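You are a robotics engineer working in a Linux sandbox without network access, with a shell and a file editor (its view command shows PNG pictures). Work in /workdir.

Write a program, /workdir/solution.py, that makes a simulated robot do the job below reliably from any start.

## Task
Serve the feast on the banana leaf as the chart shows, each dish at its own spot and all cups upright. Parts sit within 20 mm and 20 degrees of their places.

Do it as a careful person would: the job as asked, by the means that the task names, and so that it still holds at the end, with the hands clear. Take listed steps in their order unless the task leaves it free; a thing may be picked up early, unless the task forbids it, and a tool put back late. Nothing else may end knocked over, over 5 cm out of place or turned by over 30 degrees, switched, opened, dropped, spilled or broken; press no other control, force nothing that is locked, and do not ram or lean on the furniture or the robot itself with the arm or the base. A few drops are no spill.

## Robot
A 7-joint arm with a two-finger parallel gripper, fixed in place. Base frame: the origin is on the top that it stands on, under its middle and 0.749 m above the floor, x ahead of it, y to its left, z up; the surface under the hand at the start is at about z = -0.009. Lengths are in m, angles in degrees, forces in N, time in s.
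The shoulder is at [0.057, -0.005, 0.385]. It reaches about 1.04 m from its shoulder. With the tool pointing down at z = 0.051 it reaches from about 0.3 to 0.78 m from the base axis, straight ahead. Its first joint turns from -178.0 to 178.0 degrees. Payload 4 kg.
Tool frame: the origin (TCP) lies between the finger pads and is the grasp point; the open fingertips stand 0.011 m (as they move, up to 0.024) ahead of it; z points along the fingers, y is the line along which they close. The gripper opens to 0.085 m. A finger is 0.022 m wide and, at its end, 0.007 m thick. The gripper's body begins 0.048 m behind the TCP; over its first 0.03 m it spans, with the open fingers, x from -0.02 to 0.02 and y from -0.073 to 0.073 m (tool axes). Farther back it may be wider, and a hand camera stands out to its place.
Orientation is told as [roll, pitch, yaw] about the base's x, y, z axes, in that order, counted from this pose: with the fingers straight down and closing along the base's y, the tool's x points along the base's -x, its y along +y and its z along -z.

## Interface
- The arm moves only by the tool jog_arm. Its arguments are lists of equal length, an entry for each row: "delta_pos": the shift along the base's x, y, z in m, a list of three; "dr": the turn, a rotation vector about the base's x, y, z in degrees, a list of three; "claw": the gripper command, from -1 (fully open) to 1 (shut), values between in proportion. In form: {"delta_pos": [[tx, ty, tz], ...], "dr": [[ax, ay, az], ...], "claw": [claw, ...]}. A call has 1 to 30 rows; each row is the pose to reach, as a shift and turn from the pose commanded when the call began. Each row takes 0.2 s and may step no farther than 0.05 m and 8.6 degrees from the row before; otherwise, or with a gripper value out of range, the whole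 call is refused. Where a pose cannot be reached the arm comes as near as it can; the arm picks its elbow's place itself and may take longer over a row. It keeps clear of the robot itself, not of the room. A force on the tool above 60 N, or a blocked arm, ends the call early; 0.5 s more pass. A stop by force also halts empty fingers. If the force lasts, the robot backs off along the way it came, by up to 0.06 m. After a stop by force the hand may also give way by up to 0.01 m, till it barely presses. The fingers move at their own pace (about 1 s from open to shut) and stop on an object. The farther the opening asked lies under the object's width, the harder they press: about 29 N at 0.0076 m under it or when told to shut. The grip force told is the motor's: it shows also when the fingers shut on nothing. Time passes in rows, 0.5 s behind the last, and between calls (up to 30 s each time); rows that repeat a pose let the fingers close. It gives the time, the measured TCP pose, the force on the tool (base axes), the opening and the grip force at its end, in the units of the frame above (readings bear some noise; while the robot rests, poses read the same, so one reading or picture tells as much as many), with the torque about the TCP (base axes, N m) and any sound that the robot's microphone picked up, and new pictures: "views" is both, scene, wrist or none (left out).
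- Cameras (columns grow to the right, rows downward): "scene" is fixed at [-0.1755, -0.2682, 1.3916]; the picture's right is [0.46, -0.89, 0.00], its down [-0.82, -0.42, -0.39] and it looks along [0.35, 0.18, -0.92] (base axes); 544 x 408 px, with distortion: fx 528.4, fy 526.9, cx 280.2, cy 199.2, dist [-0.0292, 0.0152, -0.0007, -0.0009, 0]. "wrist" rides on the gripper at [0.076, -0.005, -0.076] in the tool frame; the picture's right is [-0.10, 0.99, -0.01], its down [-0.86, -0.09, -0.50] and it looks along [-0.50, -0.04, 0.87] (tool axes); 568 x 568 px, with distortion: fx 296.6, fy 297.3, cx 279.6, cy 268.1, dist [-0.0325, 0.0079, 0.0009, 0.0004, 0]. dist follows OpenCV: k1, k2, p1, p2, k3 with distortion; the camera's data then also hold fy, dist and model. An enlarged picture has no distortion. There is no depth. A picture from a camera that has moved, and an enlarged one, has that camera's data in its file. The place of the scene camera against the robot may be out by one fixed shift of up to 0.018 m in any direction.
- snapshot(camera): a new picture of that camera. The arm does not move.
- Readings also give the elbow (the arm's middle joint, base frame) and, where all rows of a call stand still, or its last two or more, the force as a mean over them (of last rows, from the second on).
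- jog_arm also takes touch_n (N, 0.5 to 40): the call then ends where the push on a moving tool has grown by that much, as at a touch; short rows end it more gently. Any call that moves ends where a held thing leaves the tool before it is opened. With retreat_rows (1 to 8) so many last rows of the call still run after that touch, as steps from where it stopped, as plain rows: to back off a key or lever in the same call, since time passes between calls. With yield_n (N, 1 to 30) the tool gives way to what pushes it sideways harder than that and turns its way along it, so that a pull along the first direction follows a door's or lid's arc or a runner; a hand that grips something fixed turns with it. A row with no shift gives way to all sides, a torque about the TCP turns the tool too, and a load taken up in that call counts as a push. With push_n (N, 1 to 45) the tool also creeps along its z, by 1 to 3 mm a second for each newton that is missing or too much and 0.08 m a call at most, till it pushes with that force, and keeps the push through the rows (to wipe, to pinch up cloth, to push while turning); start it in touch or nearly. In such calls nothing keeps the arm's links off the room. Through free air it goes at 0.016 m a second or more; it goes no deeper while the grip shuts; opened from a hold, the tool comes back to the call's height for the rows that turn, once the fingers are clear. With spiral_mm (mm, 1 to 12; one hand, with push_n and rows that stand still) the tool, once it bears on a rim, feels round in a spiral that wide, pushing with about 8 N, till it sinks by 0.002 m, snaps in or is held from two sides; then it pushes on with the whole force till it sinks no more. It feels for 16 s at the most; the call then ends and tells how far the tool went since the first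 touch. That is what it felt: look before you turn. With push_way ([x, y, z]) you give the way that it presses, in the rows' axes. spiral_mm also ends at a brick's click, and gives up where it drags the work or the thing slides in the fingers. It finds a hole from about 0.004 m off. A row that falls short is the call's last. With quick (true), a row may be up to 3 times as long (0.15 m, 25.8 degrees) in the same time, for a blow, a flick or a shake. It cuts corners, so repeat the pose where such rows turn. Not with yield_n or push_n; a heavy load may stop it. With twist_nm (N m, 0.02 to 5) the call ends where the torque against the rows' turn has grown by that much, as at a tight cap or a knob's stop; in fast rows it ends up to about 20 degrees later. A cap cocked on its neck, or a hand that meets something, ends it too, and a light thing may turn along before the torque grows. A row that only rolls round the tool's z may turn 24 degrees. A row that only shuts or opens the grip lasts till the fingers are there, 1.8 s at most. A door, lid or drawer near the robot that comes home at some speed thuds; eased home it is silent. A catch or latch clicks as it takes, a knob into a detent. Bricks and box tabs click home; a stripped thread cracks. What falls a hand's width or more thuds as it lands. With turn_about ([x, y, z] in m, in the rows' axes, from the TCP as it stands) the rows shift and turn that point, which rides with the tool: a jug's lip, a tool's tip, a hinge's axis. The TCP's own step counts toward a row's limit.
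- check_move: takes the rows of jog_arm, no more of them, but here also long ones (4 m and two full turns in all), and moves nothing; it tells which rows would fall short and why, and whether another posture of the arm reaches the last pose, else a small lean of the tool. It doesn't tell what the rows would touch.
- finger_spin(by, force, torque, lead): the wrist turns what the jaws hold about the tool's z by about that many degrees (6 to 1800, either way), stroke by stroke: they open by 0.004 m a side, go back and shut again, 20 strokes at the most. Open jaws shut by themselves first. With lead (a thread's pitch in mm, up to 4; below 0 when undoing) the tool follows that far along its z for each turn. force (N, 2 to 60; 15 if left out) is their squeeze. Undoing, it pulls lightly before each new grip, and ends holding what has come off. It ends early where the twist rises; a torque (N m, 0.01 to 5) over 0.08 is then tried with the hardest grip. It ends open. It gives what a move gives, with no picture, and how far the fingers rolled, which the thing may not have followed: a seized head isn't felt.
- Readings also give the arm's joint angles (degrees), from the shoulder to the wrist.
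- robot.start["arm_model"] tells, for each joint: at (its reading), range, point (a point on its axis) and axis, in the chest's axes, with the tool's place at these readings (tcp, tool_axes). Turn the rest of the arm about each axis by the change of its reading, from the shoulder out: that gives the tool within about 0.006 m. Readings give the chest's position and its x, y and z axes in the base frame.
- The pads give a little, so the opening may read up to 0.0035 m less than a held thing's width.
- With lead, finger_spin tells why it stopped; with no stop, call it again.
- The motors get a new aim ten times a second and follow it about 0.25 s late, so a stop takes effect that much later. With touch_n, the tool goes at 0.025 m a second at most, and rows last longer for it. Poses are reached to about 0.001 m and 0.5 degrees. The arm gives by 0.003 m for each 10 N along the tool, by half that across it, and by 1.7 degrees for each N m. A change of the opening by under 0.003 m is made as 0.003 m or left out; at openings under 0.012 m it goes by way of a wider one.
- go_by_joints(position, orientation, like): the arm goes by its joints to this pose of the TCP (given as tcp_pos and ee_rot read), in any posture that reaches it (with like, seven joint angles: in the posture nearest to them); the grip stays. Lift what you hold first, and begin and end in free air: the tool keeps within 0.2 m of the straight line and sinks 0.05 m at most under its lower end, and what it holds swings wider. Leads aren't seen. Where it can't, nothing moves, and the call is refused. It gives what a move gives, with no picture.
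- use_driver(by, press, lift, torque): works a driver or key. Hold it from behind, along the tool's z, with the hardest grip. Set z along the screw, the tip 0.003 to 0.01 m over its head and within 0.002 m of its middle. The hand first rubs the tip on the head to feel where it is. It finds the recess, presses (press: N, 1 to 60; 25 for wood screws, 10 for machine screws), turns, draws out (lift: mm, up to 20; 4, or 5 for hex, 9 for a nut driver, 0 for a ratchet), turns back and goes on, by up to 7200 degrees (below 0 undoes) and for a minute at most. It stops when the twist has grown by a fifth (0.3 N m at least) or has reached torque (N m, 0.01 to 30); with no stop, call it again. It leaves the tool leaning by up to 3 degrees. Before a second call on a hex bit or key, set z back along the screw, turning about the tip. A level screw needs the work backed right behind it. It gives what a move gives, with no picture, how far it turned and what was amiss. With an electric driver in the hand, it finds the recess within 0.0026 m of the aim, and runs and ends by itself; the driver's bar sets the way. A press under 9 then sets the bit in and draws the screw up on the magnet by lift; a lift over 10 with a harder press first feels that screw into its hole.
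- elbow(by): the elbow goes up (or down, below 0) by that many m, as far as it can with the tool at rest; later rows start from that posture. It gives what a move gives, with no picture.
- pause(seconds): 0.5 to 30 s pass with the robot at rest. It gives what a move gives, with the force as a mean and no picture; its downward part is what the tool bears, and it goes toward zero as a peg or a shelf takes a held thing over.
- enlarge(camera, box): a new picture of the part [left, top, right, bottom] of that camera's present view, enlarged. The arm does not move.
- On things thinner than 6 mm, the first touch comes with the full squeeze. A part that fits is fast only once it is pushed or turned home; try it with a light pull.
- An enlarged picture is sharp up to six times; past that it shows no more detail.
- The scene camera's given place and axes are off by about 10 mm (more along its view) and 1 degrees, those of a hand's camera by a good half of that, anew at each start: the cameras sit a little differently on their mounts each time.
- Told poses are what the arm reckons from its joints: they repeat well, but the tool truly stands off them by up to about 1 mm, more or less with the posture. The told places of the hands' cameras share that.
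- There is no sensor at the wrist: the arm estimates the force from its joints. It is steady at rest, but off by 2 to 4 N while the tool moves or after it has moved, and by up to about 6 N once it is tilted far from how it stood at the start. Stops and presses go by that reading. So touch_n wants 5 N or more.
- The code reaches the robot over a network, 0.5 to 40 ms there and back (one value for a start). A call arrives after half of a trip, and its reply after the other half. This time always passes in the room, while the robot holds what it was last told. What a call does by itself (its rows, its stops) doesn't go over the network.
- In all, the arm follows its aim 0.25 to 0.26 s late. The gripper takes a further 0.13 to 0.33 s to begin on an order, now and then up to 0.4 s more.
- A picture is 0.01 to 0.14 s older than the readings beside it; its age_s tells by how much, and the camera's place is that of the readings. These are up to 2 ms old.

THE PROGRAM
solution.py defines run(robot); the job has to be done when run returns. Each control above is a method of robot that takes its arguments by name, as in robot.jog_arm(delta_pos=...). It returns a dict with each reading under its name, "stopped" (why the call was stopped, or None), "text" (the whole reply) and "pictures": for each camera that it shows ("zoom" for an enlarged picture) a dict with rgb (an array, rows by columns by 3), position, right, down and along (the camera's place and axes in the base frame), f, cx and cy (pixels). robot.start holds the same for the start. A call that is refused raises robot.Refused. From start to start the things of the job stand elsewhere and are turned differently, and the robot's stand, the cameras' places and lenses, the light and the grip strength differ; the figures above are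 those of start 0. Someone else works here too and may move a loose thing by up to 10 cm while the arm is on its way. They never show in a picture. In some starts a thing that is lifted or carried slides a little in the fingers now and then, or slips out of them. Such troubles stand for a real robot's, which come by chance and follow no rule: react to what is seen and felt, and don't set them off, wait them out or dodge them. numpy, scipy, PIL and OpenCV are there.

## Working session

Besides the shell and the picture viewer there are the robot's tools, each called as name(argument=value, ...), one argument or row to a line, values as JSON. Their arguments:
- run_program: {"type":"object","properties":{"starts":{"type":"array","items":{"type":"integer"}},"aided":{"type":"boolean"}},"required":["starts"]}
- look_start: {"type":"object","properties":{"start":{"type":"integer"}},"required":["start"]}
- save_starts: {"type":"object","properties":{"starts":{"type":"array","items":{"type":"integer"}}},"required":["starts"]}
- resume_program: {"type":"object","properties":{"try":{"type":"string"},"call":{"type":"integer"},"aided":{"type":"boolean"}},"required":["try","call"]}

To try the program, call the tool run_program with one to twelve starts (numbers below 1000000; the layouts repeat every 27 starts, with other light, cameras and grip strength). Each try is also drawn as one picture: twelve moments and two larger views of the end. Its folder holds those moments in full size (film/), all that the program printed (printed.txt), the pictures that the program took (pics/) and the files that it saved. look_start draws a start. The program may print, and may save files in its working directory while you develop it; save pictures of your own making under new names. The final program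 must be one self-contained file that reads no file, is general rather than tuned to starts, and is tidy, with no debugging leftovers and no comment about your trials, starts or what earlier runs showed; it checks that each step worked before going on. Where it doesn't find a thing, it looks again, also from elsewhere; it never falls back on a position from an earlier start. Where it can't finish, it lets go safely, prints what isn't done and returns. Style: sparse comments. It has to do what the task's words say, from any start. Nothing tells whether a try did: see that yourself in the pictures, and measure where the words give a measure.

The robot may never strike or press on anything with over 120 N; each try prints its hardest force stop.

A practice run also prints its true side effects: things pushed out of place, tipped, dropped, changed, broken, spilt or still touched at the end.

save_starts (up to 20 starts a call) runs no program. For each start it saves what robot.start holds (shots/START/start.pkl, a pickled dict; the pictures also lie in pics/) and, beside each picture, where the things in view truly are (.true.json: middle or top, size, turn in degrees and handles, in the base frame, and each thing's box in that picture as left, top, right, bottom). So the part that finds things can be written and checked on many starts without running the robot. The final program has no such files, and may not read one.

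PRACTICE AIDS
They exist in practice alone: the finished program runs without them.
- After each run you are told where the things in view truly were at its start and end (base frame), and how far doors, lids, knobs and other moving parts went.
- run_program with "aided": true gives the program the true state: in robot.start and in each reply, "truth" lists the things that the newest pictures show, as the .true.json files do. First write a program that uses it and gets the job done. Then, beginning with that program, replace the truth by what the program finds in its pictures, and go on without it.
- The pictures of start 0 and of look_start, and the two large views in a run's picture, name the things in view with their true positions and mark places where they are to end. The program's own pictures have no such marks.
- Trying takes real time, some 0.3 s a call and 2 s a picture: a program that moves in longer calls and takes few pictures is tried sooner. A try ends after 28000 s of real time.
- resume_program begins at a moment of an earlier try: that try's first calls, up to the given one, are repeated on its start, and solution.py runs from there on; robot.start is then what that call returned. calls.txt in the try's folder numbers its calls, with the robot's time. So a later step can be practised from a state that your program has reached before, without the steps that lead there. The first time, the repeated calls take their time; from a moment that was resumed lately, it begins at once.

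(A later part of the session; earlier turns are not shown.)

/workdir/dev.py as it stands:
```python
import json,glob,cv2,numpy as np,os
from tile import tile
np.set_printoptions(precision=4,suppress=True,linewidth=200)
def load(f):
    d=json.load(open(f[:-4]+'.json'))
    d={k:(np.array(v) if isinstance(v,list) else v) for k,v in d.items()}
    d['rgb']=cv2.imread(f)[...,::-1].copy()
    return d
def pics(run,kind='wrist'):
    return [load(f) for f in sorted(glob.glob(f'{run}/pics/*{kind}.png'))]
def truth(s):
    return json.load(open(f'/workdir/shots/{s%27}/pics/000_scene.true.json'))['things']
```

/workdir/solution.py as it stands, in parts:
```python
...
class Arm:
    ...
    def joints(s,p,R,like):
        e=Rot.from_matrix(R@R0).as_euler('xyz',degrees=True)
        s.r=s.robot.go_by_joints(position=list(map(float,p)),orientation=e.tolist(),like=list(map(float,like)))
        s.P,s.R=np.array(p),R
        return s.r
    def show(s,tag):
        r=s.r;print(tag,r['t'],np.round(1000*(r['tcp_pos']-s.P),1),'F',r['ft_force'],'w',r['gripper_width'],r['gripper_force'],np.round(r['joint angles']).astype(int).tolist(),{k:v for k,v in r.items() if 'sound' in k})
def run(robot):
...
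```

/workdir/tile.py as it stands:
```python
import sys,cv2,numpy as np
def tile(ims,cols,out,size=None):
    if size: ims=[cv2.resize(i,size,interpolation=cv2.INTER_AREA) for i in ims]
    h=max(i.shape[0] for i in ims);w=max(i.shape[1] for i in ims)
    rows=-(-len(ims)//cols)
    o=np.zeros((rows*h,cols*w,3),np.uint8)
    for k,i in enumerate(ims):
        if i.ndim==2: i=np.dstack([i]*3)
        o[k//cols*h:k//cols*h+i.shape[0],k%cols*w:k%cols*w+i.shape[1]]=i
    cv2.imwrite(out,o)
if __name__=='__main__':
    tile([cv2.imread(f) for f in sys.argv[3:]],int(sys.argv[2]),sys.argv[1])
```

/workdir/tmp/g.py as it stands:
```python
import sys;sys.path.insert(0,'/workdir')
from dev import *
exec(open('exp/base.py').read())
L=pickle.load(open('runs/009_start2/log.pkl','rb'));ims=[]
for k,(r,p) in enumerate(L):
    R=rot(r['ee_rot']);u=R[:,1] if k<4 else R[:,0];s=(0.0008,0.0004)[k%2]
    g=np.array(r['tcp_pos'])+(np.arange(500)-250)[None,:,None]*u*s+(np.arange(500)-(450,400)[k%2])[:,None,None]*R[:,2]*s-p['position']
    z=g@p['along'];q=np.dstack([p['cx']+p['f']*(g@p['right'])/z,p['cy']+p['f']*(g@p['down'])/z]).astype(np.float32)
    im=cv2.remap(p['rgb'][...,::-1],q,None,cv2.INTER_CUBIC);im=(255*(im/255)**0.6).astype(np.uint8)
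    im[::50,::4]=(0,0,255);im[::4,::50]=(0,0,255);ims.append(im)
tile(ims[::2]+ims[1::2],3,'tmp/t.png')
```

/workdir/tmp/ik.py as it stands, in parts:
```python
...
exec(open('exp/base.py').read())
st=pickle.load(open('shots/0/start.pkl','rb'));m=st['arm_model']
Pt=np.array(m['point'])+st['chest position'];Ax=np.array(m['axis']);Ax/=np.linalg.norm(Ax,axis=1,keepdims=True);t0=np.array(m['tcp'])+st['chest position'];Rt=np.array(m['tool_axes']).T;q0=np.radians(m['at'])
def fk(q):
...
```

run_program(
  starts=[2],
  aided=true,
)

```text
start 2: the program ran to its end; ended at 16 s after 14 calls; force stops 0; side effects: none; picture: runs/009_start2/film.png
truly, at the start (base frame, m): thoran cup middle [0.521, -0.171, 0.017], turned 115.0 degrees; curd relish cup middle [0.303, 0.339, 0.019], turned -13.0 degrees; beetroot relish cup middle [0.522, 0.1, 0.019], turned -87.0 degrees; avial cup middle [0.054, 0.313, 0.017], turned -25.0 degrees; fried bean cup middle [0.36, -0.154, 0.017], turned 161.0 degrees; pumpkin curry cup middle [0.7, 0.038, 0.017], turned 59.0 degrees; ginger pickle cup middle [-0.056, 0.324, 0.015], turned 18.0 degrees; mango pickle cup middle [0.585, -0.072, 0.015], turned 110.0 degrees; lime pickle cup middle [-0.005, 0.36, 0.015], turned 61.0 degrees; jaggery payasam tumbler middle [0.182, 0.406, 0.03], turned 5.0 degrees; milk payasam tumbler middle [0.423, 0.065, 0.031], turned 156.0 degrees; red rice mound middle [0.169, 0.472, 0.021], turned 43.0 degrees; red rice mound middle [0.326, 0.209, 0.023], turned -132.0 degrees; small pappadam middle [0.141, 0.343, 0.012], turned -18.0 degrees; rice fritter middle [0.433, -0.033, 0.017], turned -165.0 degrees; jaggery banana chunk middle [0.112, 0.429, 0.012], turned -171.0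 degrees
truly, at the end (base frame, m): thoran cup middle [0.521, -0.171, 0.017], turned 115.0 degrees; curd relish cup middle [0.303, 0.339, 0.019], turned -13.0 degrees; beetroot relish cup middle [0.522, 0.1, 0.019], turned -87.0 degrees; avial cup middle [0.054, 0.313, 0.017], turned -25.0 degrees; pumpkin curry cup middle [0.7, 0.038, 0.017], turned 59.0 degrees; ginger pickle cup middle [-0.056, 0.324, 0.015], turned 18.0 degrees; mango pickle cup middle [0.585, -0.072, 0.015], turned 110.0 degrees; lime pickle cup middle [-0.005, 0.36, 0.015], turned 61.0 degrees; jaggery payasam tumbler middle [0.182, 0.406, 0.03], turned 5.0 degrees; milk payasam tumbler middle [0.423, 0.065, 0.031], turned 156.0 degrees; red rice mound middle [0.169, 0.472, 0.021], turned 43.0 degrees; red rice mound middle [0.326, 0.209, 0.023], turned -132.0 degrees; small pappadam middle [0.141, 0.343, 0.012], turned -18.0 degrees; jaggery banana chunk middle [0.112, 0.429, 0.012], turned -171.0 degrees; small banana middle [0.536, 0.001, 0.016], turned -142.0 degrees; taro thoran leaflet middle [-0.07, 0.994, 0.12], turned -50.0 degrees
uth', 'pictures']
{'stopped': None, 'text': 'every row is in reach', 'every row is in reach': '', 'truth': [{'name': 'thoran cup', 'centre': [0.521, -0.171, 0.017], 'size': [0.048, 0.048, 0.028], 'yaw': 115.0, 'tilt': 0, 'foot_top_z': [0.003, 0.031]}, {'name': 'curd relish cup', 'centre': [0.303, 0.339, 0.019], 'size': [0.048, 0.048, 0.028], 'yaw': -13.0, 'tilt': 0, 'foot_top_z': [0.005, 0.033]}, {'name': 'beetroot relish cup', 'centre': [0.522, 0.1, 0.019], 'size': [0.048, 0.048, 0.028], 'yaw': -87.0, 'tilt': 0, 'foot_top_z': [0.005, 0.033]}, {'name': 'avial cup', 'centre': [0.054, 0.313, 0.017], 'size': [0.048, 0.048, 0.028], 'yaw': -25.0, 'tilt': 0, 'foot_top_z':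 [0.003, 0.031]}, {'name': 'pumpkin curry cup', 'centre': [0.7, 0.038, 0.017], 'size': [0.048, 0.048, 0.028], 'yaw': 59.0, 'tilt': 0, 'foot_top_z': [0.003, 0.031]}, {'name': 'ginger pickle cup', 'centre': [-0.056, 0.324, 0.015], 'size': [0.035, 0.035, 0.023], 'yaw': 18.0, 'tilt': 0, 'foot_top_z': [0.003, 0.026]}, {'name': 'mango pickle cup', 'centre': [0.585, -0.072, 0.015], 'size': [0.035, 0.035, 0.023], 'yaw': 110.0, 'tilt': 0, 'foot_top_z': [0.003, 0.026]}, {'name': 'lime pickle cup', 'centre': [-0.005, 0.36, 0.015], 'size': [0.035, 0.035, 0.023], 'yaw': 61.0, 'tilt': 0, 'foot_top_z': [0.003, 0.026]}, {'name': 'jaggery payasam tumbler', 'centre': [0.182, 0.406, 0.03], 'size': [0.044, 0.044, 0.053], 'yaw': 5.0, 'tilt': 0, 'foot_top_z': [0.003, 0.056]}, {'name': 'milk payasam tumbler', 'centre': [0.423, 0.065, 0.031], 'size': [0.044, 0.044, 0.053], 'yaw': 156.0, 'tilt': 0, 'foot_top_z': [0.005, 0.058]}, {'name': 'red rice mound', 'centre': [0.169, 0.472, 0.021], 'size': [0.053, 0.053, 0.035], 'yaw': 43.0, 'tilt': 0, 'foot_top_z': [0.003, 0.038]}, {'name': 'red rice mound', 'centre': [0.326, 0.209, 0.023], 'size': [0.053, 0.053, 0.035], 'yaw': -132.0, 'tilt': 0, 'foot_top_z': [0.005, 0.04]}, {'name': 'small pappadam', 'centre': [0.141, 0.343, 0.012], 'size': [0.055, 0.055, 0.018], 'yaw': -18.0, 'tilt': 0, 'foot_top_z': [0.003, 0.021]}, {'name': 'jaggery banana chunk', 'centre': [0.112, 0.429, 0.012], 'size': [0.019, 0.019, 0.017], 'yaw': -171.0, 'tilt': 0, 'foot_top_z': [0.003, 0.02]}, {'name': 'small banana', 'centre': [0.536, 0.001, 0.016], 'size': [0.075, 0.025, 0.025], 'yaw': -142.0, 'tilt': 0, 'foot_top_z': [0.003, 0.028]}, {'name': 'taro thoran leaflet', 'centre': [-0.07, 0.994, 0.12], 'size': [0.406, 0.186, 0.256], 'yaw': -50.0, 'tilt': 0, 'foot_top_z': [-0.008, 0.248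]}], 'pictures': {}}
```

```bash
cd /workdir; d=$(ls -d runs/* | tail -1); rm tmp/t.png; sed -i "s#runs/008_start2#$d#" tmp/g.py; python3 tmp/g.py; cut -c1-300 $d/printed.txt | grep -v "^chest\|^ft_\|^grip"
```

```text
t: 16.2
tcp_pos: [0.1602, 0.7079, 0.2492]
ee_rot: [0.0, 0.2, -100.3]
joint angles: [82.1, 75.0, 11.9, 2.7, -11.8, 102.2, -1.8]
elbow: [0.121, 0.4021, 0.4931]
out of reach, approached as far as the arm can: row 8 (row 8: joint 4 at its end (1 is at the shoulder); short by 0.032 m and 0.0 degrees)
joints allow a turn about the tool's z of: [170.0, -170.0]
taken ['stopped', 'text', 'taken', 'truth', 'pictures']
{'stopped': None, 'text': 'every row is in reach', 'every row is in reach': '', 'truth': [{'name': 'thoran cup', 'centre': [0.521, -0.171, 0.017], 'size': [0.048, 0.048, 0.028], 'yaw': 115.0, 'tilt': 0, 'foot_top_z': [0.003, 0.031]}, {'name': 'curd relish cup', 'centre': [0.303, 0.339, 0.019], 'size
```

View /workdir/tmp/t.png

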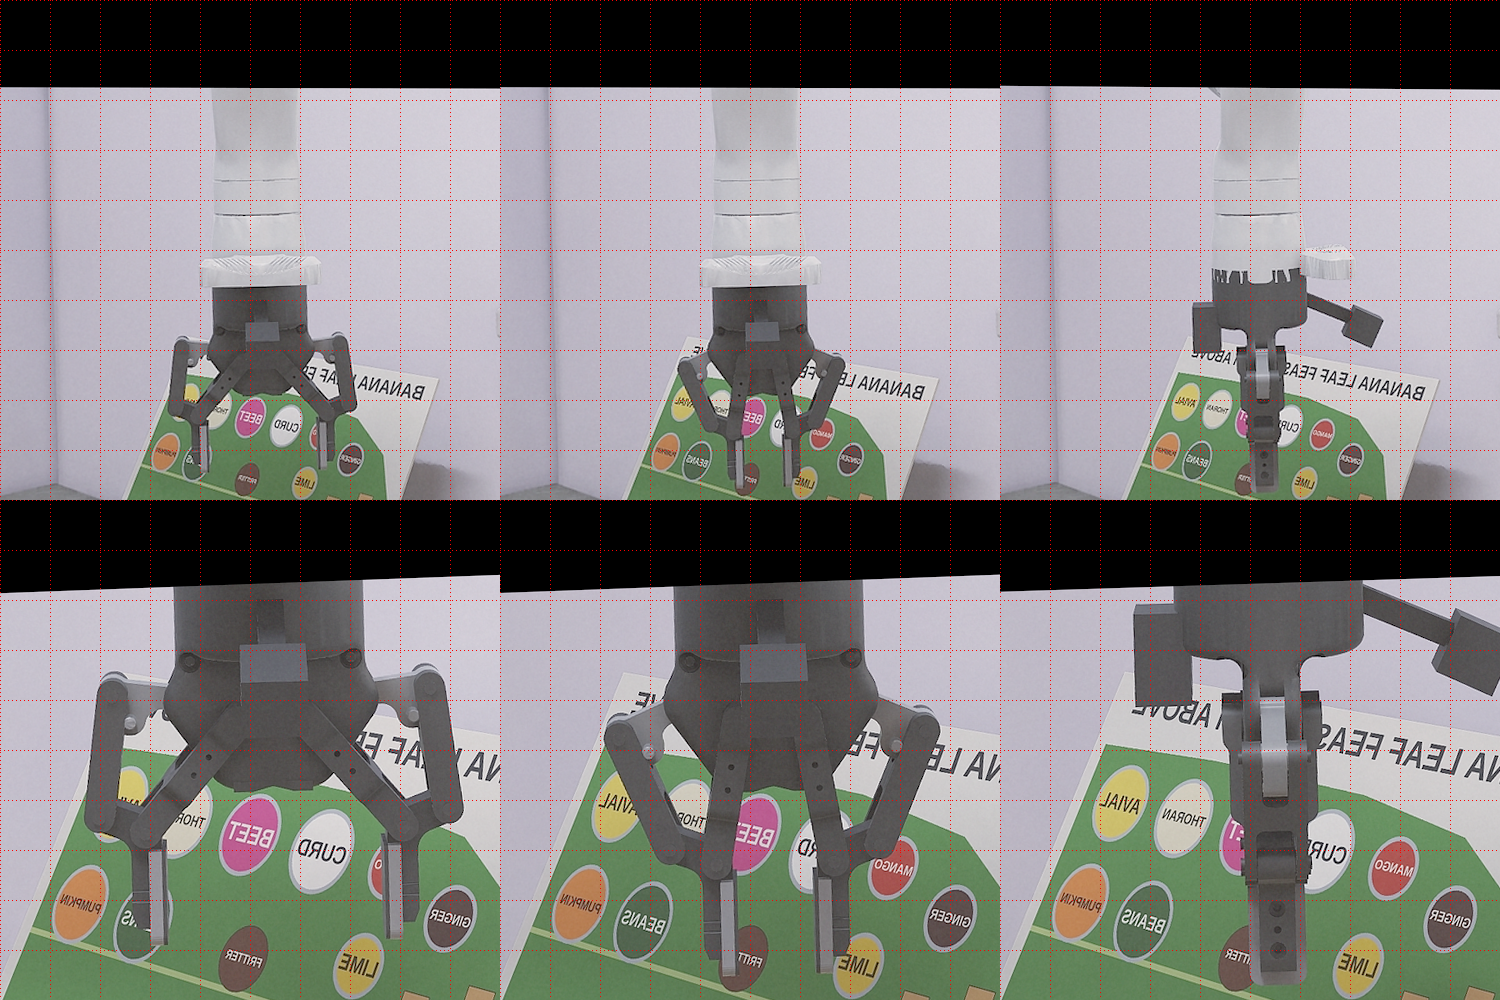

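```bash
cd /workdir; cat > src/00_head.py <<'E'
"""Serve the banana leaf feast as its chart shows."""
from dataclasses import dataclass, field, replace
from functools import cached_property
from itertools import combinations, product

import cv2
import numpy as np
from scipy.optimize import least_squares, linear_sum_assignment
from scipy.spatial.transform import Rotation

X, Y, Z = np.eye(3)
PIVOT = np.array([0.06, 0.0, 0.0])  # foot of the arm's first axis
DOWN = np.diag([1.0, -1.0, -1.0])  # fingers down, camera toward +x
TOLD_ZERO = np.diag([-1.0, 1.0, -1.0])
FULL_OPEN = 0.085
HIGH = 0.38


class Trouble(Exception):
    """A step did not work."""


E
cat > src/10_geometry.py <<'E'
# ---------------------------------------------------------------- geometry

def norm(v):
    return np.linalg.norm(v, axis=-1)


def unit(v):
    return v / np.maximum(norm(v), 1e-12)[..., None]


def dot(a, b):
    return np.sum(a * b, axis=-1)


def heading(angle):
    return np.stack([np.cos(angle), np.sin(angle), np.zeros_like(angle)], -1)


def bearing(v):
    return np.arctan2(v[..., 1], v[..., 0])


def turn(vector):
    vector = np.array(vector, float)
    return Rotation.from_rotvec(vector.reshape(-1, 3)).as_matrix().reshape(vector.shape + (3,))


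def turn_vector(matrix):
    flat = np.array(matrix).reshape(-1, 3, 3)
    return Rotation.from_matrix(flat).as_rotvec().reshape(matrix.shape[:-1])


def about(axis, angle):
    return turn(np.asarray(angle)[..., None] * axis)


def pose(place, axes=np.eye(3)):
    place = np.asarray(place)
    out = np.zeros(np.broadcast_shapes(place.shape[:-1], axes.shape[:-2]) + (4, 4))
    out[..., :3, :3], out[..., :3, 3], out[..., 3, 3] = axes, place, 1
    return out


def pos(frame):
    return frame[..., :3, 3]


def rot(frame):
    return frame[..., :3, :3]


def shifted(frame, by):
    return pose(pos(frame) + by, rot(frame))


def at_height(frame, z):
    return shifted(frame, (z - pos(frame)[..., 2])[..., None] * Z)


def backed(frame, by):
    return shifted(frame, -by * frame[..., :3, 2])


def apply(frame, points):
    return points @ rot(frame).swapaxes(-1, -2) + pos(frame)[..., None, :]


def gap_between(a, b):
    return norm(pos(b) - pos(a)), norm(turn_vector(rot(b) @ rot(a).swapaxes(-1, -2)))


def fractions(distance, angle, step):
    count = int(max(np.max(distance) / step, np.max(angle) / np.radians(7.5))) + 1
    return np.arange(1, count + 1)[:, None] / count


def line(a, b, step=0.04):
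    """Poses on the straight way from a to b; a and b may be stacks."""
    part = fractions(*gap_between(a, b), step)
    spin = turn_vector(rot(b) @ rot(a).swapaxes(-1, -2))[..., None, :]
    return pose(pos(a)[..., None, :] + part * (pos(b) - pos(a))[..., None, :],
                turn(part * spin) @ rot(a)[..., None, :, :])


def lean_to(way):
    """Rotation vector that takes straight down to the given way."""
    return unit(np.cross(-Z, way)) * np.arccos(np.clip(-way[..., 2:], -1, 1))


def to_polar(frame):
    """Bearing, radius and height about the first axis; lean (two numbers); wrist roll."""
    out = pos(frame) - PIVOT
    local = about(Z, -bearing(out)) @ rot(frame)
    lean = lean_to(local[..., 2])
    roll = bearing((turn(-lean) @ local)[..., 0])
    return np.stack([bearing(out), norm(out[..., :2]), out[..., 2],
                     lean[..., 0], lean[..., 1], roll], -1)


def from_polar(polar):
    angle, radius, z, lean_x, lean_y, roll = np.moveaxis(np.asarray(polar, float), -1, 0)
    lean = turn(np.stack([lean_x, lean_y, 0 * z], -1))
    return pose(PIVOT + radius[..., None] * heading(angle) + z[..., None] * Z,
                about(Z, angle) @ lean @ about(Z, roll) @ DOWN)


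def arc(a, b, step=0.04, tuck=0.0):
    """Poses on a swing round the base that never rolls the wrist through its end stop."""
    first, last = to_polar(a)[..., None, :], to_polar(b)[..., None, :]

    def along(part):
        polar = first + part * (last - first)
        polar[..., 1] += tuck * np.sin(np.pi * part[:, 0]) * (0.33 - polar[..., 1])
        return from_polar(polar)

    rough = along(np.linspace(0, 1, 9)[:, None])
    distance, angle = gap_between(rough[..., :-1, :, :], rough[..., 1:, :, :])
    return along(fractions(8 * distance, 8 * angle, step))


def joined(*legs):
    stack = np.broadcast_shapes(*(leg.shape[:-3] for leg in legs))
    return np.concatenate([np.broadcast_to(leg, stack + leg.shape[-3:]) for leg in legs], -3)


def outside(*excesses):
    """Signed distance to a box or cylinder, from the excess over each of its bounds."""
    excess = np.stack(np.broadcast_arrays(*excesses))
    return np.sqrt(np.sum(np.maximum(excess, 0) ** 2, 0)) + np.minimum(excess.max(0), 0)


# ---------------------------------------------------------------- the robot's shape

def tip_ahead(opening):
    """How far the fingertips stand ahead of the TCP."""
    return np.sqrt(0.0575 ** 2 - (opening / 2 - 0.0057) ** 2) - 0.033


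def hand_parts(opening):
    """The hand as tapered blocks, each given by its eight corners in tool axes."""
    pad, tip = opening / 2, tip_ahead(opening)
    finger = [(tip, -0.011, 0.011, pad, pad + 0.007),
              (tip - 0.006, -0.011, 0.011, pad, pad + 0.013),
              (tip - 0.037, -0.011, 0.011, pad, pad + 0.014),
              (tip - 0.044, -0.02, 0.02, pad, pad + 0.031),
              (-0.072, -0.02, 0.02, 0.35 * pad, 0.065 + 0.2 * pad),
              (-0.1, -0.02, 0.02, 0.0, 0.072)]
    other = [(z, x0, x1, -y0, -y1) for z, x0, x1, y0, y1 in finger]
    palm = [(-0.06, -0.03, 0.03, -0.02, 0.02), (-0.085, -0.038, 0.038, -0.04, 0.04)]
    plug = [(z, -0.057, -0.03, -0.022, 0.022) for z in (-0.08, -0.125)]
    camera = [(z, 0.06, 0.1, -0.02, 0.02) for z in (-0.068, -0.115)]
    collar = [(z, -0.04, 0.073, -0.048, 0.048) for z in (-0.13, -0.165)]
    return [np.array([(x, y, z) for z, x0, x1, y0, y1 in ends for x in (x0, x1) for y in (y0, y1)])
            for part in (finger, other, palm, plug, camera, collar) for ends in zip(part, part[1:])]


def hand_points(opening, spacing):
    """Points on the hand's surface; the spacing grows with the distance from the tips."""
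    points = []
    for corners in hand_parts(opening):
        block = corners.reshape(2, 2, 2, 3)
        step = spacing * (1 + 25 * (tip_ahead(opening) - corners[0, 2]))
        counts = [int(np.ceil(norm(np.diff(block, axis=k)).max() / step)) + 1 for k in range(3)]
        blend = [np.linspace([1, 0], [0, 1], count) for count in counts]
        shell = np.ones(counts, bool)
        shell[1:-1, 1:-1, 1:-1] = False
        points.append(np.einsum('ai,bj,ck,ijkn->abcn', *blend, block)[shell])
    return np.unique(np.vstack(points).round(4), axis=0)


def post_clearance(points):
    return norm(points[..., :2] - (-0.057, 0.17)) - 0.03


def body_clearance(points):
    """Distance to the robot's own plate, pedestal, column and camera post."""
    x, y, z = np.moveaxis(points, -1, 0)
    return np.min([outside(abs(x - 0.015) - 0.106, abs(y - 0.0425) - 0.173, abs(z - 0.085) - 0.017),
                   outside(np.hypot(x, y) - 0.105, z - 0.08),
                   outside(np.hypot(x - PIVOT[0], y) - 0.05, z - 0.44),
                   post_clearance(points)], 0)


E
cat > src/20_camera.py <<'E'
# ---------------------------------------------------------------- pictures

def lookup(image, pixels):
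    flat = np.ascontiguousarray(pixels, np.float32).reshape(-1, 2)
    rows = np.pad(flat, ((0, 512 - len(flat) % 512), (0, 0))).reshape(-1, 512, 2)
    values = cv2.remap(image, rows, None, cv2.INTER_LINEAR, borderMode=cv2.BORDER_REPLICATE)
    return values.reshape((-1,) + image.shape[2:])[:len(flat)].reshape(pixels.shape[:-1] + image.shape[2:])


def disc(radius):
    return cv2.getStructuringElement(cv2.MORPH_ELLIPSE, (2 * radius + 1,) * 2)


def greenness(tone):
    return tone[..., 1] - np.maximum(tone[..., 0], tone[..., 2])


class View:
    """A picture of the hand's camera, with the place from which it was taken."""

    def __init__(self, picture, tool, opening, mount):
        self.rgb = picture['rgb']
        self.focal = np.array([picture['f'], picture.get('fy', picture['f'])])
        self.middle = np.array([picture['cx'], picture['cy']]) - 0.5
        self.lens = np.array(picture.get('dist', np.zeros(5)), float)
        axes = np.c_[picture['right'], picture['down'], picture['along']]
        self.told = pose(picture['position'], turn(turn_vector(axes)))
        self.frame = self.told @ mount
        self.tool = tool
        self.clear = np.pad(np.ones(np.subtract(self.rgb.shape[:2], 6), np.float32), 3)
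        for corners in hand_parts(opening):
            if corners[0, 2] > -0.065:
                self.cover(apply(tool, corners), 16 if np.allclose(mount, np.eye(4)) else 3)

    @cached_property
    def tone(self):
        """Logarithm of the colours, so that differences do not depend on the light."""
        return np.log(cv2.GaussianBlur(self.rgb.astype(np.float32), (0, 0), 0.6) + 12)

    @property
    def eye(self):
        return pos(self.frame)

    def cover(self, points, margin):
        hull = cv2.convexHull(self.project(points).round().astype(np.int32))
        cv2.fillConvexPoly(self.clear, hull, 0)
        cv2.polylines(self.clear, [hull], True, 0, 2 * margin)

    def project(self, points):
        local = (points - self.eye) @ rot(self.frame)
        depth = np.maximum(local[..., 2], 0.05 * norm(local))
        x, y = local[..., 0] / depth, local[..., 1] / depth
        k1, k2, p1, p2, k3 = self.lens
        r2 = np.minimum(x * x + y * y, 4)
        gain = 1 + r2 * (k1 + r2 * (k2 + r2 * k3)) + 2 * p1 * y + 2 * p2 * x
        return np.stack([x * gain + p2 * r2, y * gain + p1 * r2], -1) * self.focal + self.middle

    def local_rays(self, pixels):
        bent = ((pixels - self.middle) / self.focal).reshape(-1, 1, 2)
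        flat = cv2.undistortPoints(bent, np.eye(3), self.lens)[:, 0]
        return unit(np.c_[flat, np.ones(len(flat))])

    def sees(self, points):
        return lookup(self.clear, self.project(points)) > 0.99

    def sample(self, points):
        """The tone at these points, and whether they are in sight."""
        pixels = self.project(points)
        return lookup(self.tone, pixels), lookup(self.clear, pixels) > 0.99

    @cached_property
    def features(self):
        """Rays and descriptors of key points, and whether each lies amid green."""
        sift = cv2.SIFT_create(900, contrastThreshold=0.02, enable_precise_upscale=True)
        keys, codes = sift.detectAndCompute(cv2.cvtColor(self.rgb, cv2.COLOR_RGB2GRAY),
                                            self.clear.astype(np.uint8))
        if len(keys) < 2:
            return None
        pixels = np.array([key.pt for key in keys])
        green = cv2.blur((greenness(self.tone) > 0.2).astype(np.float32), (61, 61))
        return self.local_rays(pixels), codes, lookup(green, pixels) > 0.25


class Matches:
    """Key points that were found again in a second view."""

    def __init__(self, views):
        rows = []
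        usable = [(k, view.features) for k, view in enumerate(views) if view.features]
        for (i, (rays_i, codes_i, green)), (j, (rays_j, codes_j, _)) in combinations(usable, 2):
            if norm(views[i].eye - views[j].eye) > 0.05:
                rows += [(i, j, green[a.queryIdx], *rays_i[a.queryIdx], *rays_j[a.trainIdx])
                         for a, b in cv2.BFMatcher().knnMatch(codes_i, codes_j, k=2)
                         if a.distance < 0.78 * b.distance]
        self.rows = np.reshape(rows, (-1, 9))
        self.told = np.array([view.told for view in views])
        self.rows = self.rows[abs(self.misses(np.eye(4))) < 0.04]

    def rays(self, mount):
        for side in range(2):
            frames = (self.told @ mount)[self.rows[:, side].astype(int)]
            yield pos(frames), dot(rot(frames), self.rows[:, None, 3 + 3 * side:6 + 3 * side])

    def misses(self, mount):
        """The angles by which paired rays fail to meet."""
        (eye_a, a), (eye_b, b) = self.rays(mount)
        base = eye_b - eye_a
        return dot(np.cross(a, b), base) / np.hypot(norm(np.cross(base, a)), norm(np.cross(base, b)))

    def best_mount(self):
        """The correction to the camera's told seat on the hand that makes the rays meet."""
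        def misfit(x):
            return np.r_[self.misses(pose(x[:3], turn(x[3:]))) / 0.0012, x / 0.01]

        x = np.zeros(6)
        for loss in ('soft_l1', 'cauchy'):
            x = least_squares(misfit, x, loss=loss, x_scale=0.01).x
        return pose(x[:3], turn(x[3:]))

    def points(self, mount):
        """Where the rays meet, and which of these points lie amid green."""
        (eye_a, a), (eye_b, b) = self.rays(mount)
        normal = np.cross(a, b)
        depth = dot(np.cross(eye_b - eye_a, b), normal) / np.maximum(dot(normal, normal), 1e-9)
        good = (abs(self.misses(mount)) < 0.003) & (norm(normal) > 0.15) & (depth > 0.1) & (depth < 1.2)
        return (eye_a + a * depth[:, None])[good], self.rows[good, 2] > 0


E
cat > src/50_arm.py <<'E'
# ---------------------------------------------------------------- the arm

class Kinematics:
    """Foretells, for many poses or ways at once, the postures that the arm will take."""

    def __init__(self, start):
        model = start['arm_model']
        chest = pose(start['chest position'], np.array(start['chest axes']).T)
        self.points = apply(chest, np.array(model['point']))
        self.axes = unit(np.array(model['axis']) @ rot(chest).T)
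        self.tool = chest @ pose(model['tcp'], turn(turn_vector(np.array(model['tool_axes']).T)))
        self.zero = np.radians(model['at'])
        self.low, self.high = np.radians(model['range']).T
        self.twists = np.zeros((7, 4, 4))
        self.twists[:, :3, :3] = np.cross(np.eye(3), self.axes[:, None])
        self.twists[:, :3, 3] = np.cross(self.points, self.axes)

    def forward(self, angles):
        by = (angles - self.zero)[..., None, None]
        links = np.eye(4) + np.sin(by) * self.twists + (1 - np.cos(by)) * (self.twists @ self.twists)
        for k in range(1, 7):
            links[:, k] = links[:, k - 1] @ links[:, k]
        joints = dot(rot(links), self.points[:, None]) + pos(links)
        return links[:, 6] @ self.tool, joints, dot(rot(links), self.axes[:, None])

    def solve(self, angles, goals, rounds):
        """The nearest postures that reach the goals, their joints' places, and which of them do."""
        for left in range(rounds, -1, -1):
            tool, joints, axes = self.forward(angles)
            spin = 0.5 * np.cross(rot(tool), rot(goals), axisa=-2, axisb=-2).sum(-2)
            error = np.concatenate([pos(goals) - pos(tool), 0.3 * spin], -1)
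            if not left or norm(error).max() < 5e-4:
                return angles, joints, norm(error) < 1.5e-3
            slope = np.concatenate([np.cross(axes, pos(tool)[:, None] - joints), 0.3 * axes], -1)
            for _ in range(2):
                square = slope.swapaxes(1, 2) @ slope + 1e-4 * np.eye(6)
                step = (slope @ np.linalg.solve(square, error[..., None]))[..., 0]
                slope[np.where(step > 0, angles >= self.high, angles <= self.low)] = 0
            step /= np.maximum(1, abs(step).max(-1, keepdims=True) / 0.4)
            angles = np.clip(angles + step, self.low, self.high)

    def postures(self, goals):
        """For each goal, postures with the elbow up and to either side, and which are real."""
        polar = to_polar(goals)
        seeds = np.array([[[angle + side, 0.5, 1.5 * side, 1.6, -side, 1.0, np.clip(roll, -2.6, 2.6)]
                           for side in (0, -0.35, 0.35, -0.8, 0.8)]
                          for angle, roll in polar[:, [0, 5]]])
        angles, _, found = self.solve(seeds.reshape(-1, 7), np.repeat(goals, seeds.shape[1], 0), 20)
        return angles.reshape(seeds.shape), found.reshape(seeds.shape[:2])

    def strain(self, angles):
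        room = np.minimum(angles - self.low, self.high - angles)
        return np.sum(np.maximum(0, 1 - room / 0.2) ** 2, -1)

    def rehearse(self, angles, ways, room):
        """The cost of each way (infinite where it can't be gone) and the posture at its end."""
        worst = np.zeros(len(ways))
        angles = np.array(np.broadcast_to(angles, (len(ways), 7)))
        for goals in ways.swapaxes(0, 1):
            live = np.flatnonzero(np.isfinite(worst))
            if not len(live):
                break
            after, joints, found = self.solve(angles[live], goals[live], 4)
            shoulder, elbow, wrist, flange = joints[:, [1, 3, 5, 6]].swapaxes(0, 1)
            upper = np.linspace(shoulder, elbow, 9)[3:]
            lower = np.concatenate([np.linspace(elbow, wrist, 7), np.linspace(wrist, flange, 4)[1:]])
            gap = np.minimum(post_clearance(upper).min(0) - 0.01,
                             np.minimum(body_clearance(lower), room.clearance(lower)).min(0)) - 0.048
            jump = abs(after - angles[live]).max(-1)
            cost = (self.strain(after) + 3 * np.maximum(0, 1 - gap / 0.03) + 3 * np.maximum(0, jump - 0.35)
                    + 20 * room.stray(lower).max(0))
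            worst[live] = np.where(found & (gap > 0), np.maximum(worst[live], cost), np.inf)
            angles[live] = after
        return worst, angles


class Arm:
    """Sends the moves and keeps the latest readings."""

    def __init__(self, robot):
        self.robot = robot
        self.kinematics = Kinematics(robot.start)
        self.reading = robot.start
        self.aim = self.tool
        self.asked = FULL_OPEN
        self.mount = np.eye(4)

    @property
    def tool(self):
        axes = Rotation.from_euler('xyz', self.reading['ee_rot'], degrees=True).as_matrix()
        return pose(self.reading['tcp_pos'], axes @ TOLD_ZERO)

    @property
    def angles(self):
        return np.radians(self.reading['joint angles'])

    @property
    def opening(self):
        return self.reading['gripper_width']

    @property
    def squeeze(self):
        return self.reading['gripper_force']

    def rows(self, way):
        return dict(delta_pos=(pos(way) - pos(self.aim)).tolist(),
                    dr=np.degrees(turn_vector(rot(way) @ rot(self.aim).T)).tolist(),
                    claw=[float(1 - 2 * self.asked / FULL_OPEN)] * len(way))

    def arrived(self, goal):
        distance, angle = gap_between(self.tool, goal)
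        there = not self.reading['stopped'] and distance < 0.004 and angle < 0.03
        self.aim = goal if there else self.tool
        return there

    def follow(self, way, opening=None, **options):
        """Go along the poses; tell whether the last one was reached."""
        if opening is not None:
            self.asked = np.clip(opening, 0, FULL_OPEN)
        for part in np.array_split(way, -(-len(way) // 20)):
            self.reading = self.robot.jog_arm(**self.rows(part), **options)
            if not self.arrived(part[-1]):
                return False
        return True

    def move(self, goal, step=0.04, **options):
        return self.follow(line(self.aim, goal, step), **options)

    def grip(self, opening):
        self.follow(self.aim[None], opening)

    def accepts(self, way):
        keep = np.unique(np.linspace(0, len(way) - 1, 30).round().astype(int))
        return 'short' not in self.robot.check_move(**self.rows(way[keep]))['text']

    def take_posture(self, goal, angles):
        told = Rotation.from_matrix(rot(goal) @ TOLD_ZERO).as_euler('xyz', degrees=True)
        try:
            self.reading = self.robot.go_by_joints(position=pos(goal).tolist(), orientation=told.tolist(),
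                                                   like=np.degrees(angles).tolist())
        except self.robot.Refused:
            return False
        return self.arrived(goal)

    def look(self):
        self.reading = self.robot.jog_arm(**self.rows(self.aim[None]), views='wrist')
        return View(self.reading['pictures']['wrist'], self.tool, self.opening, self.mount)


E
cat > src/99_dev.py <<'E'


_run = run
def run(robot):
    import pickle, time
    log = [('start', {}, robot.start)]
    class Spy:
        start, Refused = robot.start, robot.Refused
        def __getattr__(self, name):
            def call(**kw):
                try:
                    r = getattr(robot, name)(**kw)
                except robot.Refused as e:
                    log.append((name, kw, {'refused': str(e)})); raise
                log.append((name, kw, r))
                return r
            return call
    import builtins
    out = open('dev.txt', 'w')
    t0 = time.time()
    def note(*a):
        out.write('[%d %.0fs] ' % (len(log) - 1, time.time() - t0) + ' '.join(map(str, a)) + '\n'); out.flush()
    globals()['note'] = note
    np.set_printoptions(precision=4, suppress=True, linewidth=200)
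    try:
        _run(Spy())
    finally:
        note('end cpu', time.process_time())
        for _, _, r in log:
            for p in r.get('pictures', {}).values():
                p.pop('rgb', None)
        pickle.dump(log, open('log.pkl', 'wb'))
E
cat > exp/e4.py <<'E'
def run(robot):
    arm=Arm(robot)
    a,r,*_=to_polar(arm.aim)
    up=pose(PIVOT+0.36*heading(a)+0.42*Z,rot(arm.aim))
    note(arm.follow(joined(line(arm.aim,shifted(arm.aim,0.04*Z)),line(shifted(arm.aim,0.04*Z),up))))
    s=1 if a>0 else -1
    for k,ang in enumerate(np.radians([54,18,-18,-54])*s):
        g=from_polar([ang,0.3,0.46,0,-0.42,0])
        if k==0:
            q,ok=arm.kinematics.postures(g[None]);note(np.degrees(q[0]).round(),ok)
            note(arm.take_posture(g,q[0,0]),arm.reading['joint angles'],arm.reading['t'])
        else: note(arm.follow(arc(arm.aim,g)),arm.reading['joint angles'])
        arm.look()
E
cat src/00_head.py src/10_geometry.py src/20_camera.py src/50_arm.py exp/e4.py src/99_dev.py > solution.py
```

```text
(no output)
```

run_program(
  starts=[40,34,41,46],
  aided=true,
)

```text
start 40: the program ran to its end; ended at 18 s after 9 calls; force stops 0; side effects: none; picture: runs/010_start40/film.png
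truly, at the start (base frame, m): thoran cup middle [0.285, 0.352, 0.018], turned 27.0 degrees; curd relish cup middle [0.216, 0.194, 0.018], turned -137.0 degrees; avial cup middle [0.772, -0.059, 0.018], turned 63.0 degrees; fried bean cup middle [0.586, -0.36, 0.006], turned -31.0 degrees; pumpkin curry cup middle [0.328, 0.215, 0.018], turned -165.0 degrees; ginger pickle cup middle [0.806, -0.185, 0.015], turned -16.0 degrees; jaggery payasam tumbler middle [0.239, 0.255, 0.031], turned -169.0 degrees; milk payasam tumbler middle [0.856, -0.099, 0.031], turned -3.0 degrees; red rice mound middle [0.388, 0.074, 0.023], turned -3.0 degrees; red rice mound middle [0.736, -0.229, 0.021], turned -28.0 degrees; small pappadam middle [0.887, -0.239, 0.001], turned -24.0 degrees; rice fritter middle [0.416, 0.2, 0.018], turned -119.0 degrees; jaggery banana chunk middle [0.31, 0.297, 0.011], turned -12.0 degrees; small banana middle [0.666, -0.102, 0.018], turned -122.0 degrees; feast chart middle [0.644, 0.177, 0.127], turned -41.0 degrees; feast board middle [0.538, 0.054, -0.003], turned -41.0 degrees
truly, at the end (base frame, m): thoran cup middle [0.285, 0.352, 0.018], turned 27.0 degrees; curd relish cup middle [0.216, 0.194, 0.018], turned -137.0 degrees; avial cup middle [0.772, -0.059, 0.018], turned 63.0 degrees; fried bean cup middle [0.586, -0.36, 0.006], turned -31.0 degrees; pumpkin curry cup middle [0.328, 0.215, 0.018], turned -165.0 degrees; mango pickle cup middle [0.157, 0.094, 0.015], turned -140.0 degrees; lime pickle cup middle [0.635, -0.208, 0.015], turned 7.0 degrees; jaggery payasam tumbler middle [0.239, 0.255, 0.031], turned -169.0 degrees; milk payasam tumbler middle [0.856, -0.099, 0.031], turned -3.0 degrees; red rice mound middle [0.388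, 0.074, 0.023], turned -3.0 degrees; red rice mound middle [0.736, -0.229, 0.021], turned -28.0 degrees; small pappadam middle [0.887, -0.239, 0.001], turned -24.0 degrees; rice fritter middle [0.416, 0.2, 0.018], turned -119.0 degrees; jaggery banana chunk middle [0.31, 0.297, 0.011], turned -12.0 degrees; jaggery banana chunk middle [0.565, -0.169, 0.014], turned -95.0 degrees; small banana middle [0.666, -0.102, 0.018], turned -122.0 degrees

start 34: the program ran to its end; ended at 13 s after 10 calls; force stops 0; side effects: none; picture: runs/010_start34/film.png
truly, at the start (base frame, m): thoran cup middle [0.179, -0.213, 0.02], turned -36.0 degrees; curd relish cup middle [0.712, 0.078, 0.02], turned 48.0 degrees; beetroot relish cup middle [0.232, -0.06, 0.022], turned 59.0 degrees; avial cup middle [0.169, -0.122, 0.02], turned 55.0 degrees; fried bean cup middle [0.642, 0.145, 0.02], turned 38.0 degrees; pumpkin curry cup middle [0.781, 0.135, 0.02], turned 63.0 degrees; ginger pickle cup middle [0.642, 0.336, 0.017], turned -44.0 degrees; mango pickle cup middle [0.31, -0.099, 0.019], turned -154.0 degrees; lime pickle cup middle [0.728, 0.262, 0.017], turned -156.0 degrees; jaggery payasam tumbler middle [0.858, 0.163, 0.034], turned -165.0 degrees; milk payasam tumbler middle [0.293, -0.418, 0.034], turned 51.0 degrees; red rice mound middle [0.655, 0.0, 0.026], turned -163.0 degrees; red rice mound middle [0.71, 0.182, 0.023], turned 134.0 degrees; small pappadam middle [0.351, -0.268, 0.016], turned 19.0 degrees; rice fritter middle [0.228, -0.282, 0.019], turned 20.0 degrees; jaggery banana chunk middle [0.59, 0.12, 0.015], turned 145.0 degrees
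truly, at the end (base frame, m): thoran cup middle [0.179, -0.213, 0.02], turned -36.0 degrees; curd relish cup middle [0.712, 0.078, 0.02], turned 48.0 degrees; beetroot relish cup middle [0.232, -0.06, 0.022], turned 59.0 degrees; avial cup middle [0.169, -0.122, 0.02], turned 55.0 degrees; fried bean cup middle [0.642, 0.145, 0.02], turned 38.0 degrees; pumpkin curry cup middle [0.781, 0.135, 0.02], turned 63.0 degrees; ginger pickle cup middle [0.642, 0.336, 0.017], turned -44.0 degrees; mango pickle cup middle [0.31, -0.099, 0.019], turned -154.0 degrees; lime pickle cup middle [0.728, 0.262, 0.017], turned -156.0 degrees; jaggery payasam tumbler middle [0.858, 0.163, 0.034], turned -165.0 degrees; milk payasam tumbler middle [0.293, -0.418, 0.034], turned 51.0 degrees; red rice mound middle [0.655, 0.0, 0.026], turned -163.0 degrees; red rice mound middle [0.71, 0.182, 0.023], turned 134.0 degrees; small pappadam middle [0.351, -0.268, 0.016], turned 19.0 degrees; rice fritter middle [0.228, -0.282, 0.019], turned 20.0 degrees; jaggery banana chunk middle [0.59, 0.12, 0.015], turned 145.0 degrees

start 41: the program ran to its end; ended at 14 s after 9 calls; force stops 0; side effects: none; picture: runs/010_start41/film.png
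truly, at the start (base frame, m): thoran cup middle [0.022, 0.52, 0.019], turned -5.0 degrees; curd relish cup middle [0.423, -0.046, 0.019], turned 11.0 degrees; beetroot relish cup middle [0.004, 0.406, 0.019], turned -15.0 degrees; avial cup middle [0.224, 0.009, 0.019], turned 82.0 degrees; fried bean cup middle [-0.013, 0.587, 0.019], turned 59.0 degrees; pumpkin curry cup middle [0.549, 0.151, 0.019], turned -25.0 degrees; ginger pickle cup middle [-0.085, 0.464, 0.015], turned 110.0 degrees; mango pickle cup middle [-0.204, 0.392, 0.015], turned -3.0 degrees; lime pickle cup middle [0.366, 0.0, 0.015], turned -25.0 degrees; jaggery payasam tumbler middle [0.094, 0.569, 0.032], turned -2.0 degrees; milk payasam tumbler middle [0.464, -0.111, 0.032], turned 13.0 degrees; red rice mound middle [-0.077, 0.366, 0.022], turned 126.0 degrees; red rice mound middle [0.202, 0.341, 0.024], turned -120.0 degrees; small pappadam middle [0.334, 0.181, 0.015], turned 1.0 degrees; rice fritter middle [0.507, 0.042, 0.017], turned 139.0 degrees; jaggery banana chunk middle [-0.154, 0.34, 0.012], turned -119.0 degrees
truly, at the end (base frame, m): thoran cup middle [0.022, 0.52, 0.019], turned -5.0 degrees; curd relish cup middle [0.423, -0.046, 0.019], turned 11.0 degrees; beetroot relish cup middle [0.004, 0.406, 0.019], turned -15.0 degrees; avial cup middle [0.224, 0.009, 0.019], turned 82.0 degrees; fried bean cup middle [-0.013, 0.587, 0.019], turned 59.0 degrees; pumpkin curry cup middle [0.549, 0.151, 0.019], turned -25.0 degrees; ginger pickle cup middle [-0.085, 0.464, 0.015], turned 110.0 degrees; mango pickle cup middle [-0.204, 0.392, 0.015], turned -3.0 degrees; lime pickle cup middle [0.366, 0.0, 0.015], turned -25.0 degrees; jaggery payasam tumbler middle [0.094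, 0.569, 0.032], turned -2.0 degrees; milk payasam tumbler middle [0.464, -0.111, 0.032], turned 13.0 degrees; red rice mound middle [-0.077, 0.366, 0.022], turned 126.0 degrees; red rice mound middle [0.202, 0.341, 0.024], turned -120.0 degrees; small pappadam middle [0.334, 0.181, 0.015], turned 1.0 degrees; rice fritter middle [0.507, 0.042, 0.017], turned 139.0 degrees; jaggery banana chunk middle [-0.154, 0.34, 0.012], turned -119.0 degrees

start 46: the program ran to its end; ended at 14 s after 10 calls; force stops 0; side effects: none; picture: runs/010_start46/film.png
truly, at the start (base frame, m): thoran cup middle [0.421, 0.083, 0.021], turned -179.0 degrees; curd relish cup middle [0.532, 0.06, 0.02], turned 66.0 degrees; beetroot relish cup middle [0.288, -0.342, 0.022], turned 157.0 degrees; avial cup middle [0.065, -0.245, 0.02], turned 49.0 degrees; fried bean cup middle [0.042, -0.313, 0.02], turned -30.0 degrees; pumpkin curry cup middle [0.607, 0.103, 0.02], turned -50.0 degrees; ginger pickle cup middle [0.141, -0.356, 0.017], turned 21.0 degrees; mango pickle cup middle [0.192, -0.215, 0.019], turned -83.0 degrees; lime pickle cup middle [0.443, 0.286, 0.017], turned -9.0 degrees; jaggery payasam tumbler middle [0.52, -0.016, 0.034], turned -36.0 degrees; milk payasam tumbler middle [-0.025, -0.277, 0.033], turned 76.0 degrees; red rice mound middle [0.423, 0.23, 0.024], turned 176.0 degrees; red rice mound middle [0.498, 0.175, 0.024], turned 63.0 degrees; small pappadam middle [0.185, -0.489, 0.015], turned -172.0 degrees; rice fritter middle [0.716, 0.164, 0.008], turned 172.0 degrees; jaggery banana chunk middle [0.624, 0.157, 0.014], turned -50.0 degrees
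truly, at the end (base frame, m): thoran cup middle [0.421, 0.083, 0.021], turned -179.0 degrees; curd relish cup middle [0.532, 0.06, 0.02], turned 66.0 degrees; beetroot relish cup middle [0.288, -0.342, 0.022], turned 157.0 degrees; avial cup middle [0.065, -0.245, 0.02], turned 49.0 degrees; fried bean cup middle [0.042, -0.313, 0.02], turned -30.0 degrees; pumpkin curry cup middle [0.607, 0.103, 0.02], turned -50.0 degrees; ginger pickle cup middle [0.141, -0.356, 0.017], turned 21.0 degrees; mango pickle cup middle [0.192, -0.215, 0.019], turned -83.0 degrees; lime pickle cup middle [0.443, 0.286, 0.017], turned -9.0 degrees; jaggery payasam tumbler middle [0.52, -0.016, 0.034], turned -36.0 degrees; milk payasam tumbler middle [-0.025, -0.277, 0.033], turned 76.0 degrees; red rice mound middle [0.423, 0.23, 0.024], turned 176.0 degrees; red rice mound middle [0.498, 0.175, 0.024], turned 63.0 degrees; small pappadam middle [0.185, -0.489, 0.015], turned -172.0 degrees; rice fritter middle [0.716, 0.164, 0.008], turned 172.0 degrees; jaggery banana chunk middle [0.624, 0.157, 0.014], turned -50.0 degrees
```

```bash
cd /workdir; d=$(ls -d runs/* | tail -1); cat $d/dev.txt; python3 -c "
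from tile import *
import glob
tile([cv2.imread(f) for d in sorted(glob.glob('runs/*'))[-4:] for f in sorted(glob.glob(d+'/pics/*wrist.png'))[1:]],4,'tmp/t.png',(360,360))"
```

```text
[1 1s] True
[1 1s] [[ -55.  -19.   -1.  116.   -1.   59.    1.]
 [ -95.  -22.  -24.  116.  -17.   62.   22.]
 [ -16.  -23.   22.  117.   17.   61.  -20.]
 [-163.   29. -139.  115.   33.   68.  -37.]
 [   2.  -26.   31.  117.   26.   65.  -32.]] [[ True  True  True  True  True]]
[2 1s] False [-37.4, 7.1, 8.3, 96.2, -1.1, 76.6, -134.2] 1.7
[5 5s] True [0.0, -20.0, 11.3, 116.6, 7.4, 59.3, -8.9]
[7 7s] True [15.7, -19.1, -1.2, 116.3, -1.0, 58.8, 1.4]
[9 9s] True [33.3, -19.6, -12.5, 115.9, -8.6, 59.6, 10.9]
[10 10s] end cpu 0.47240302
```

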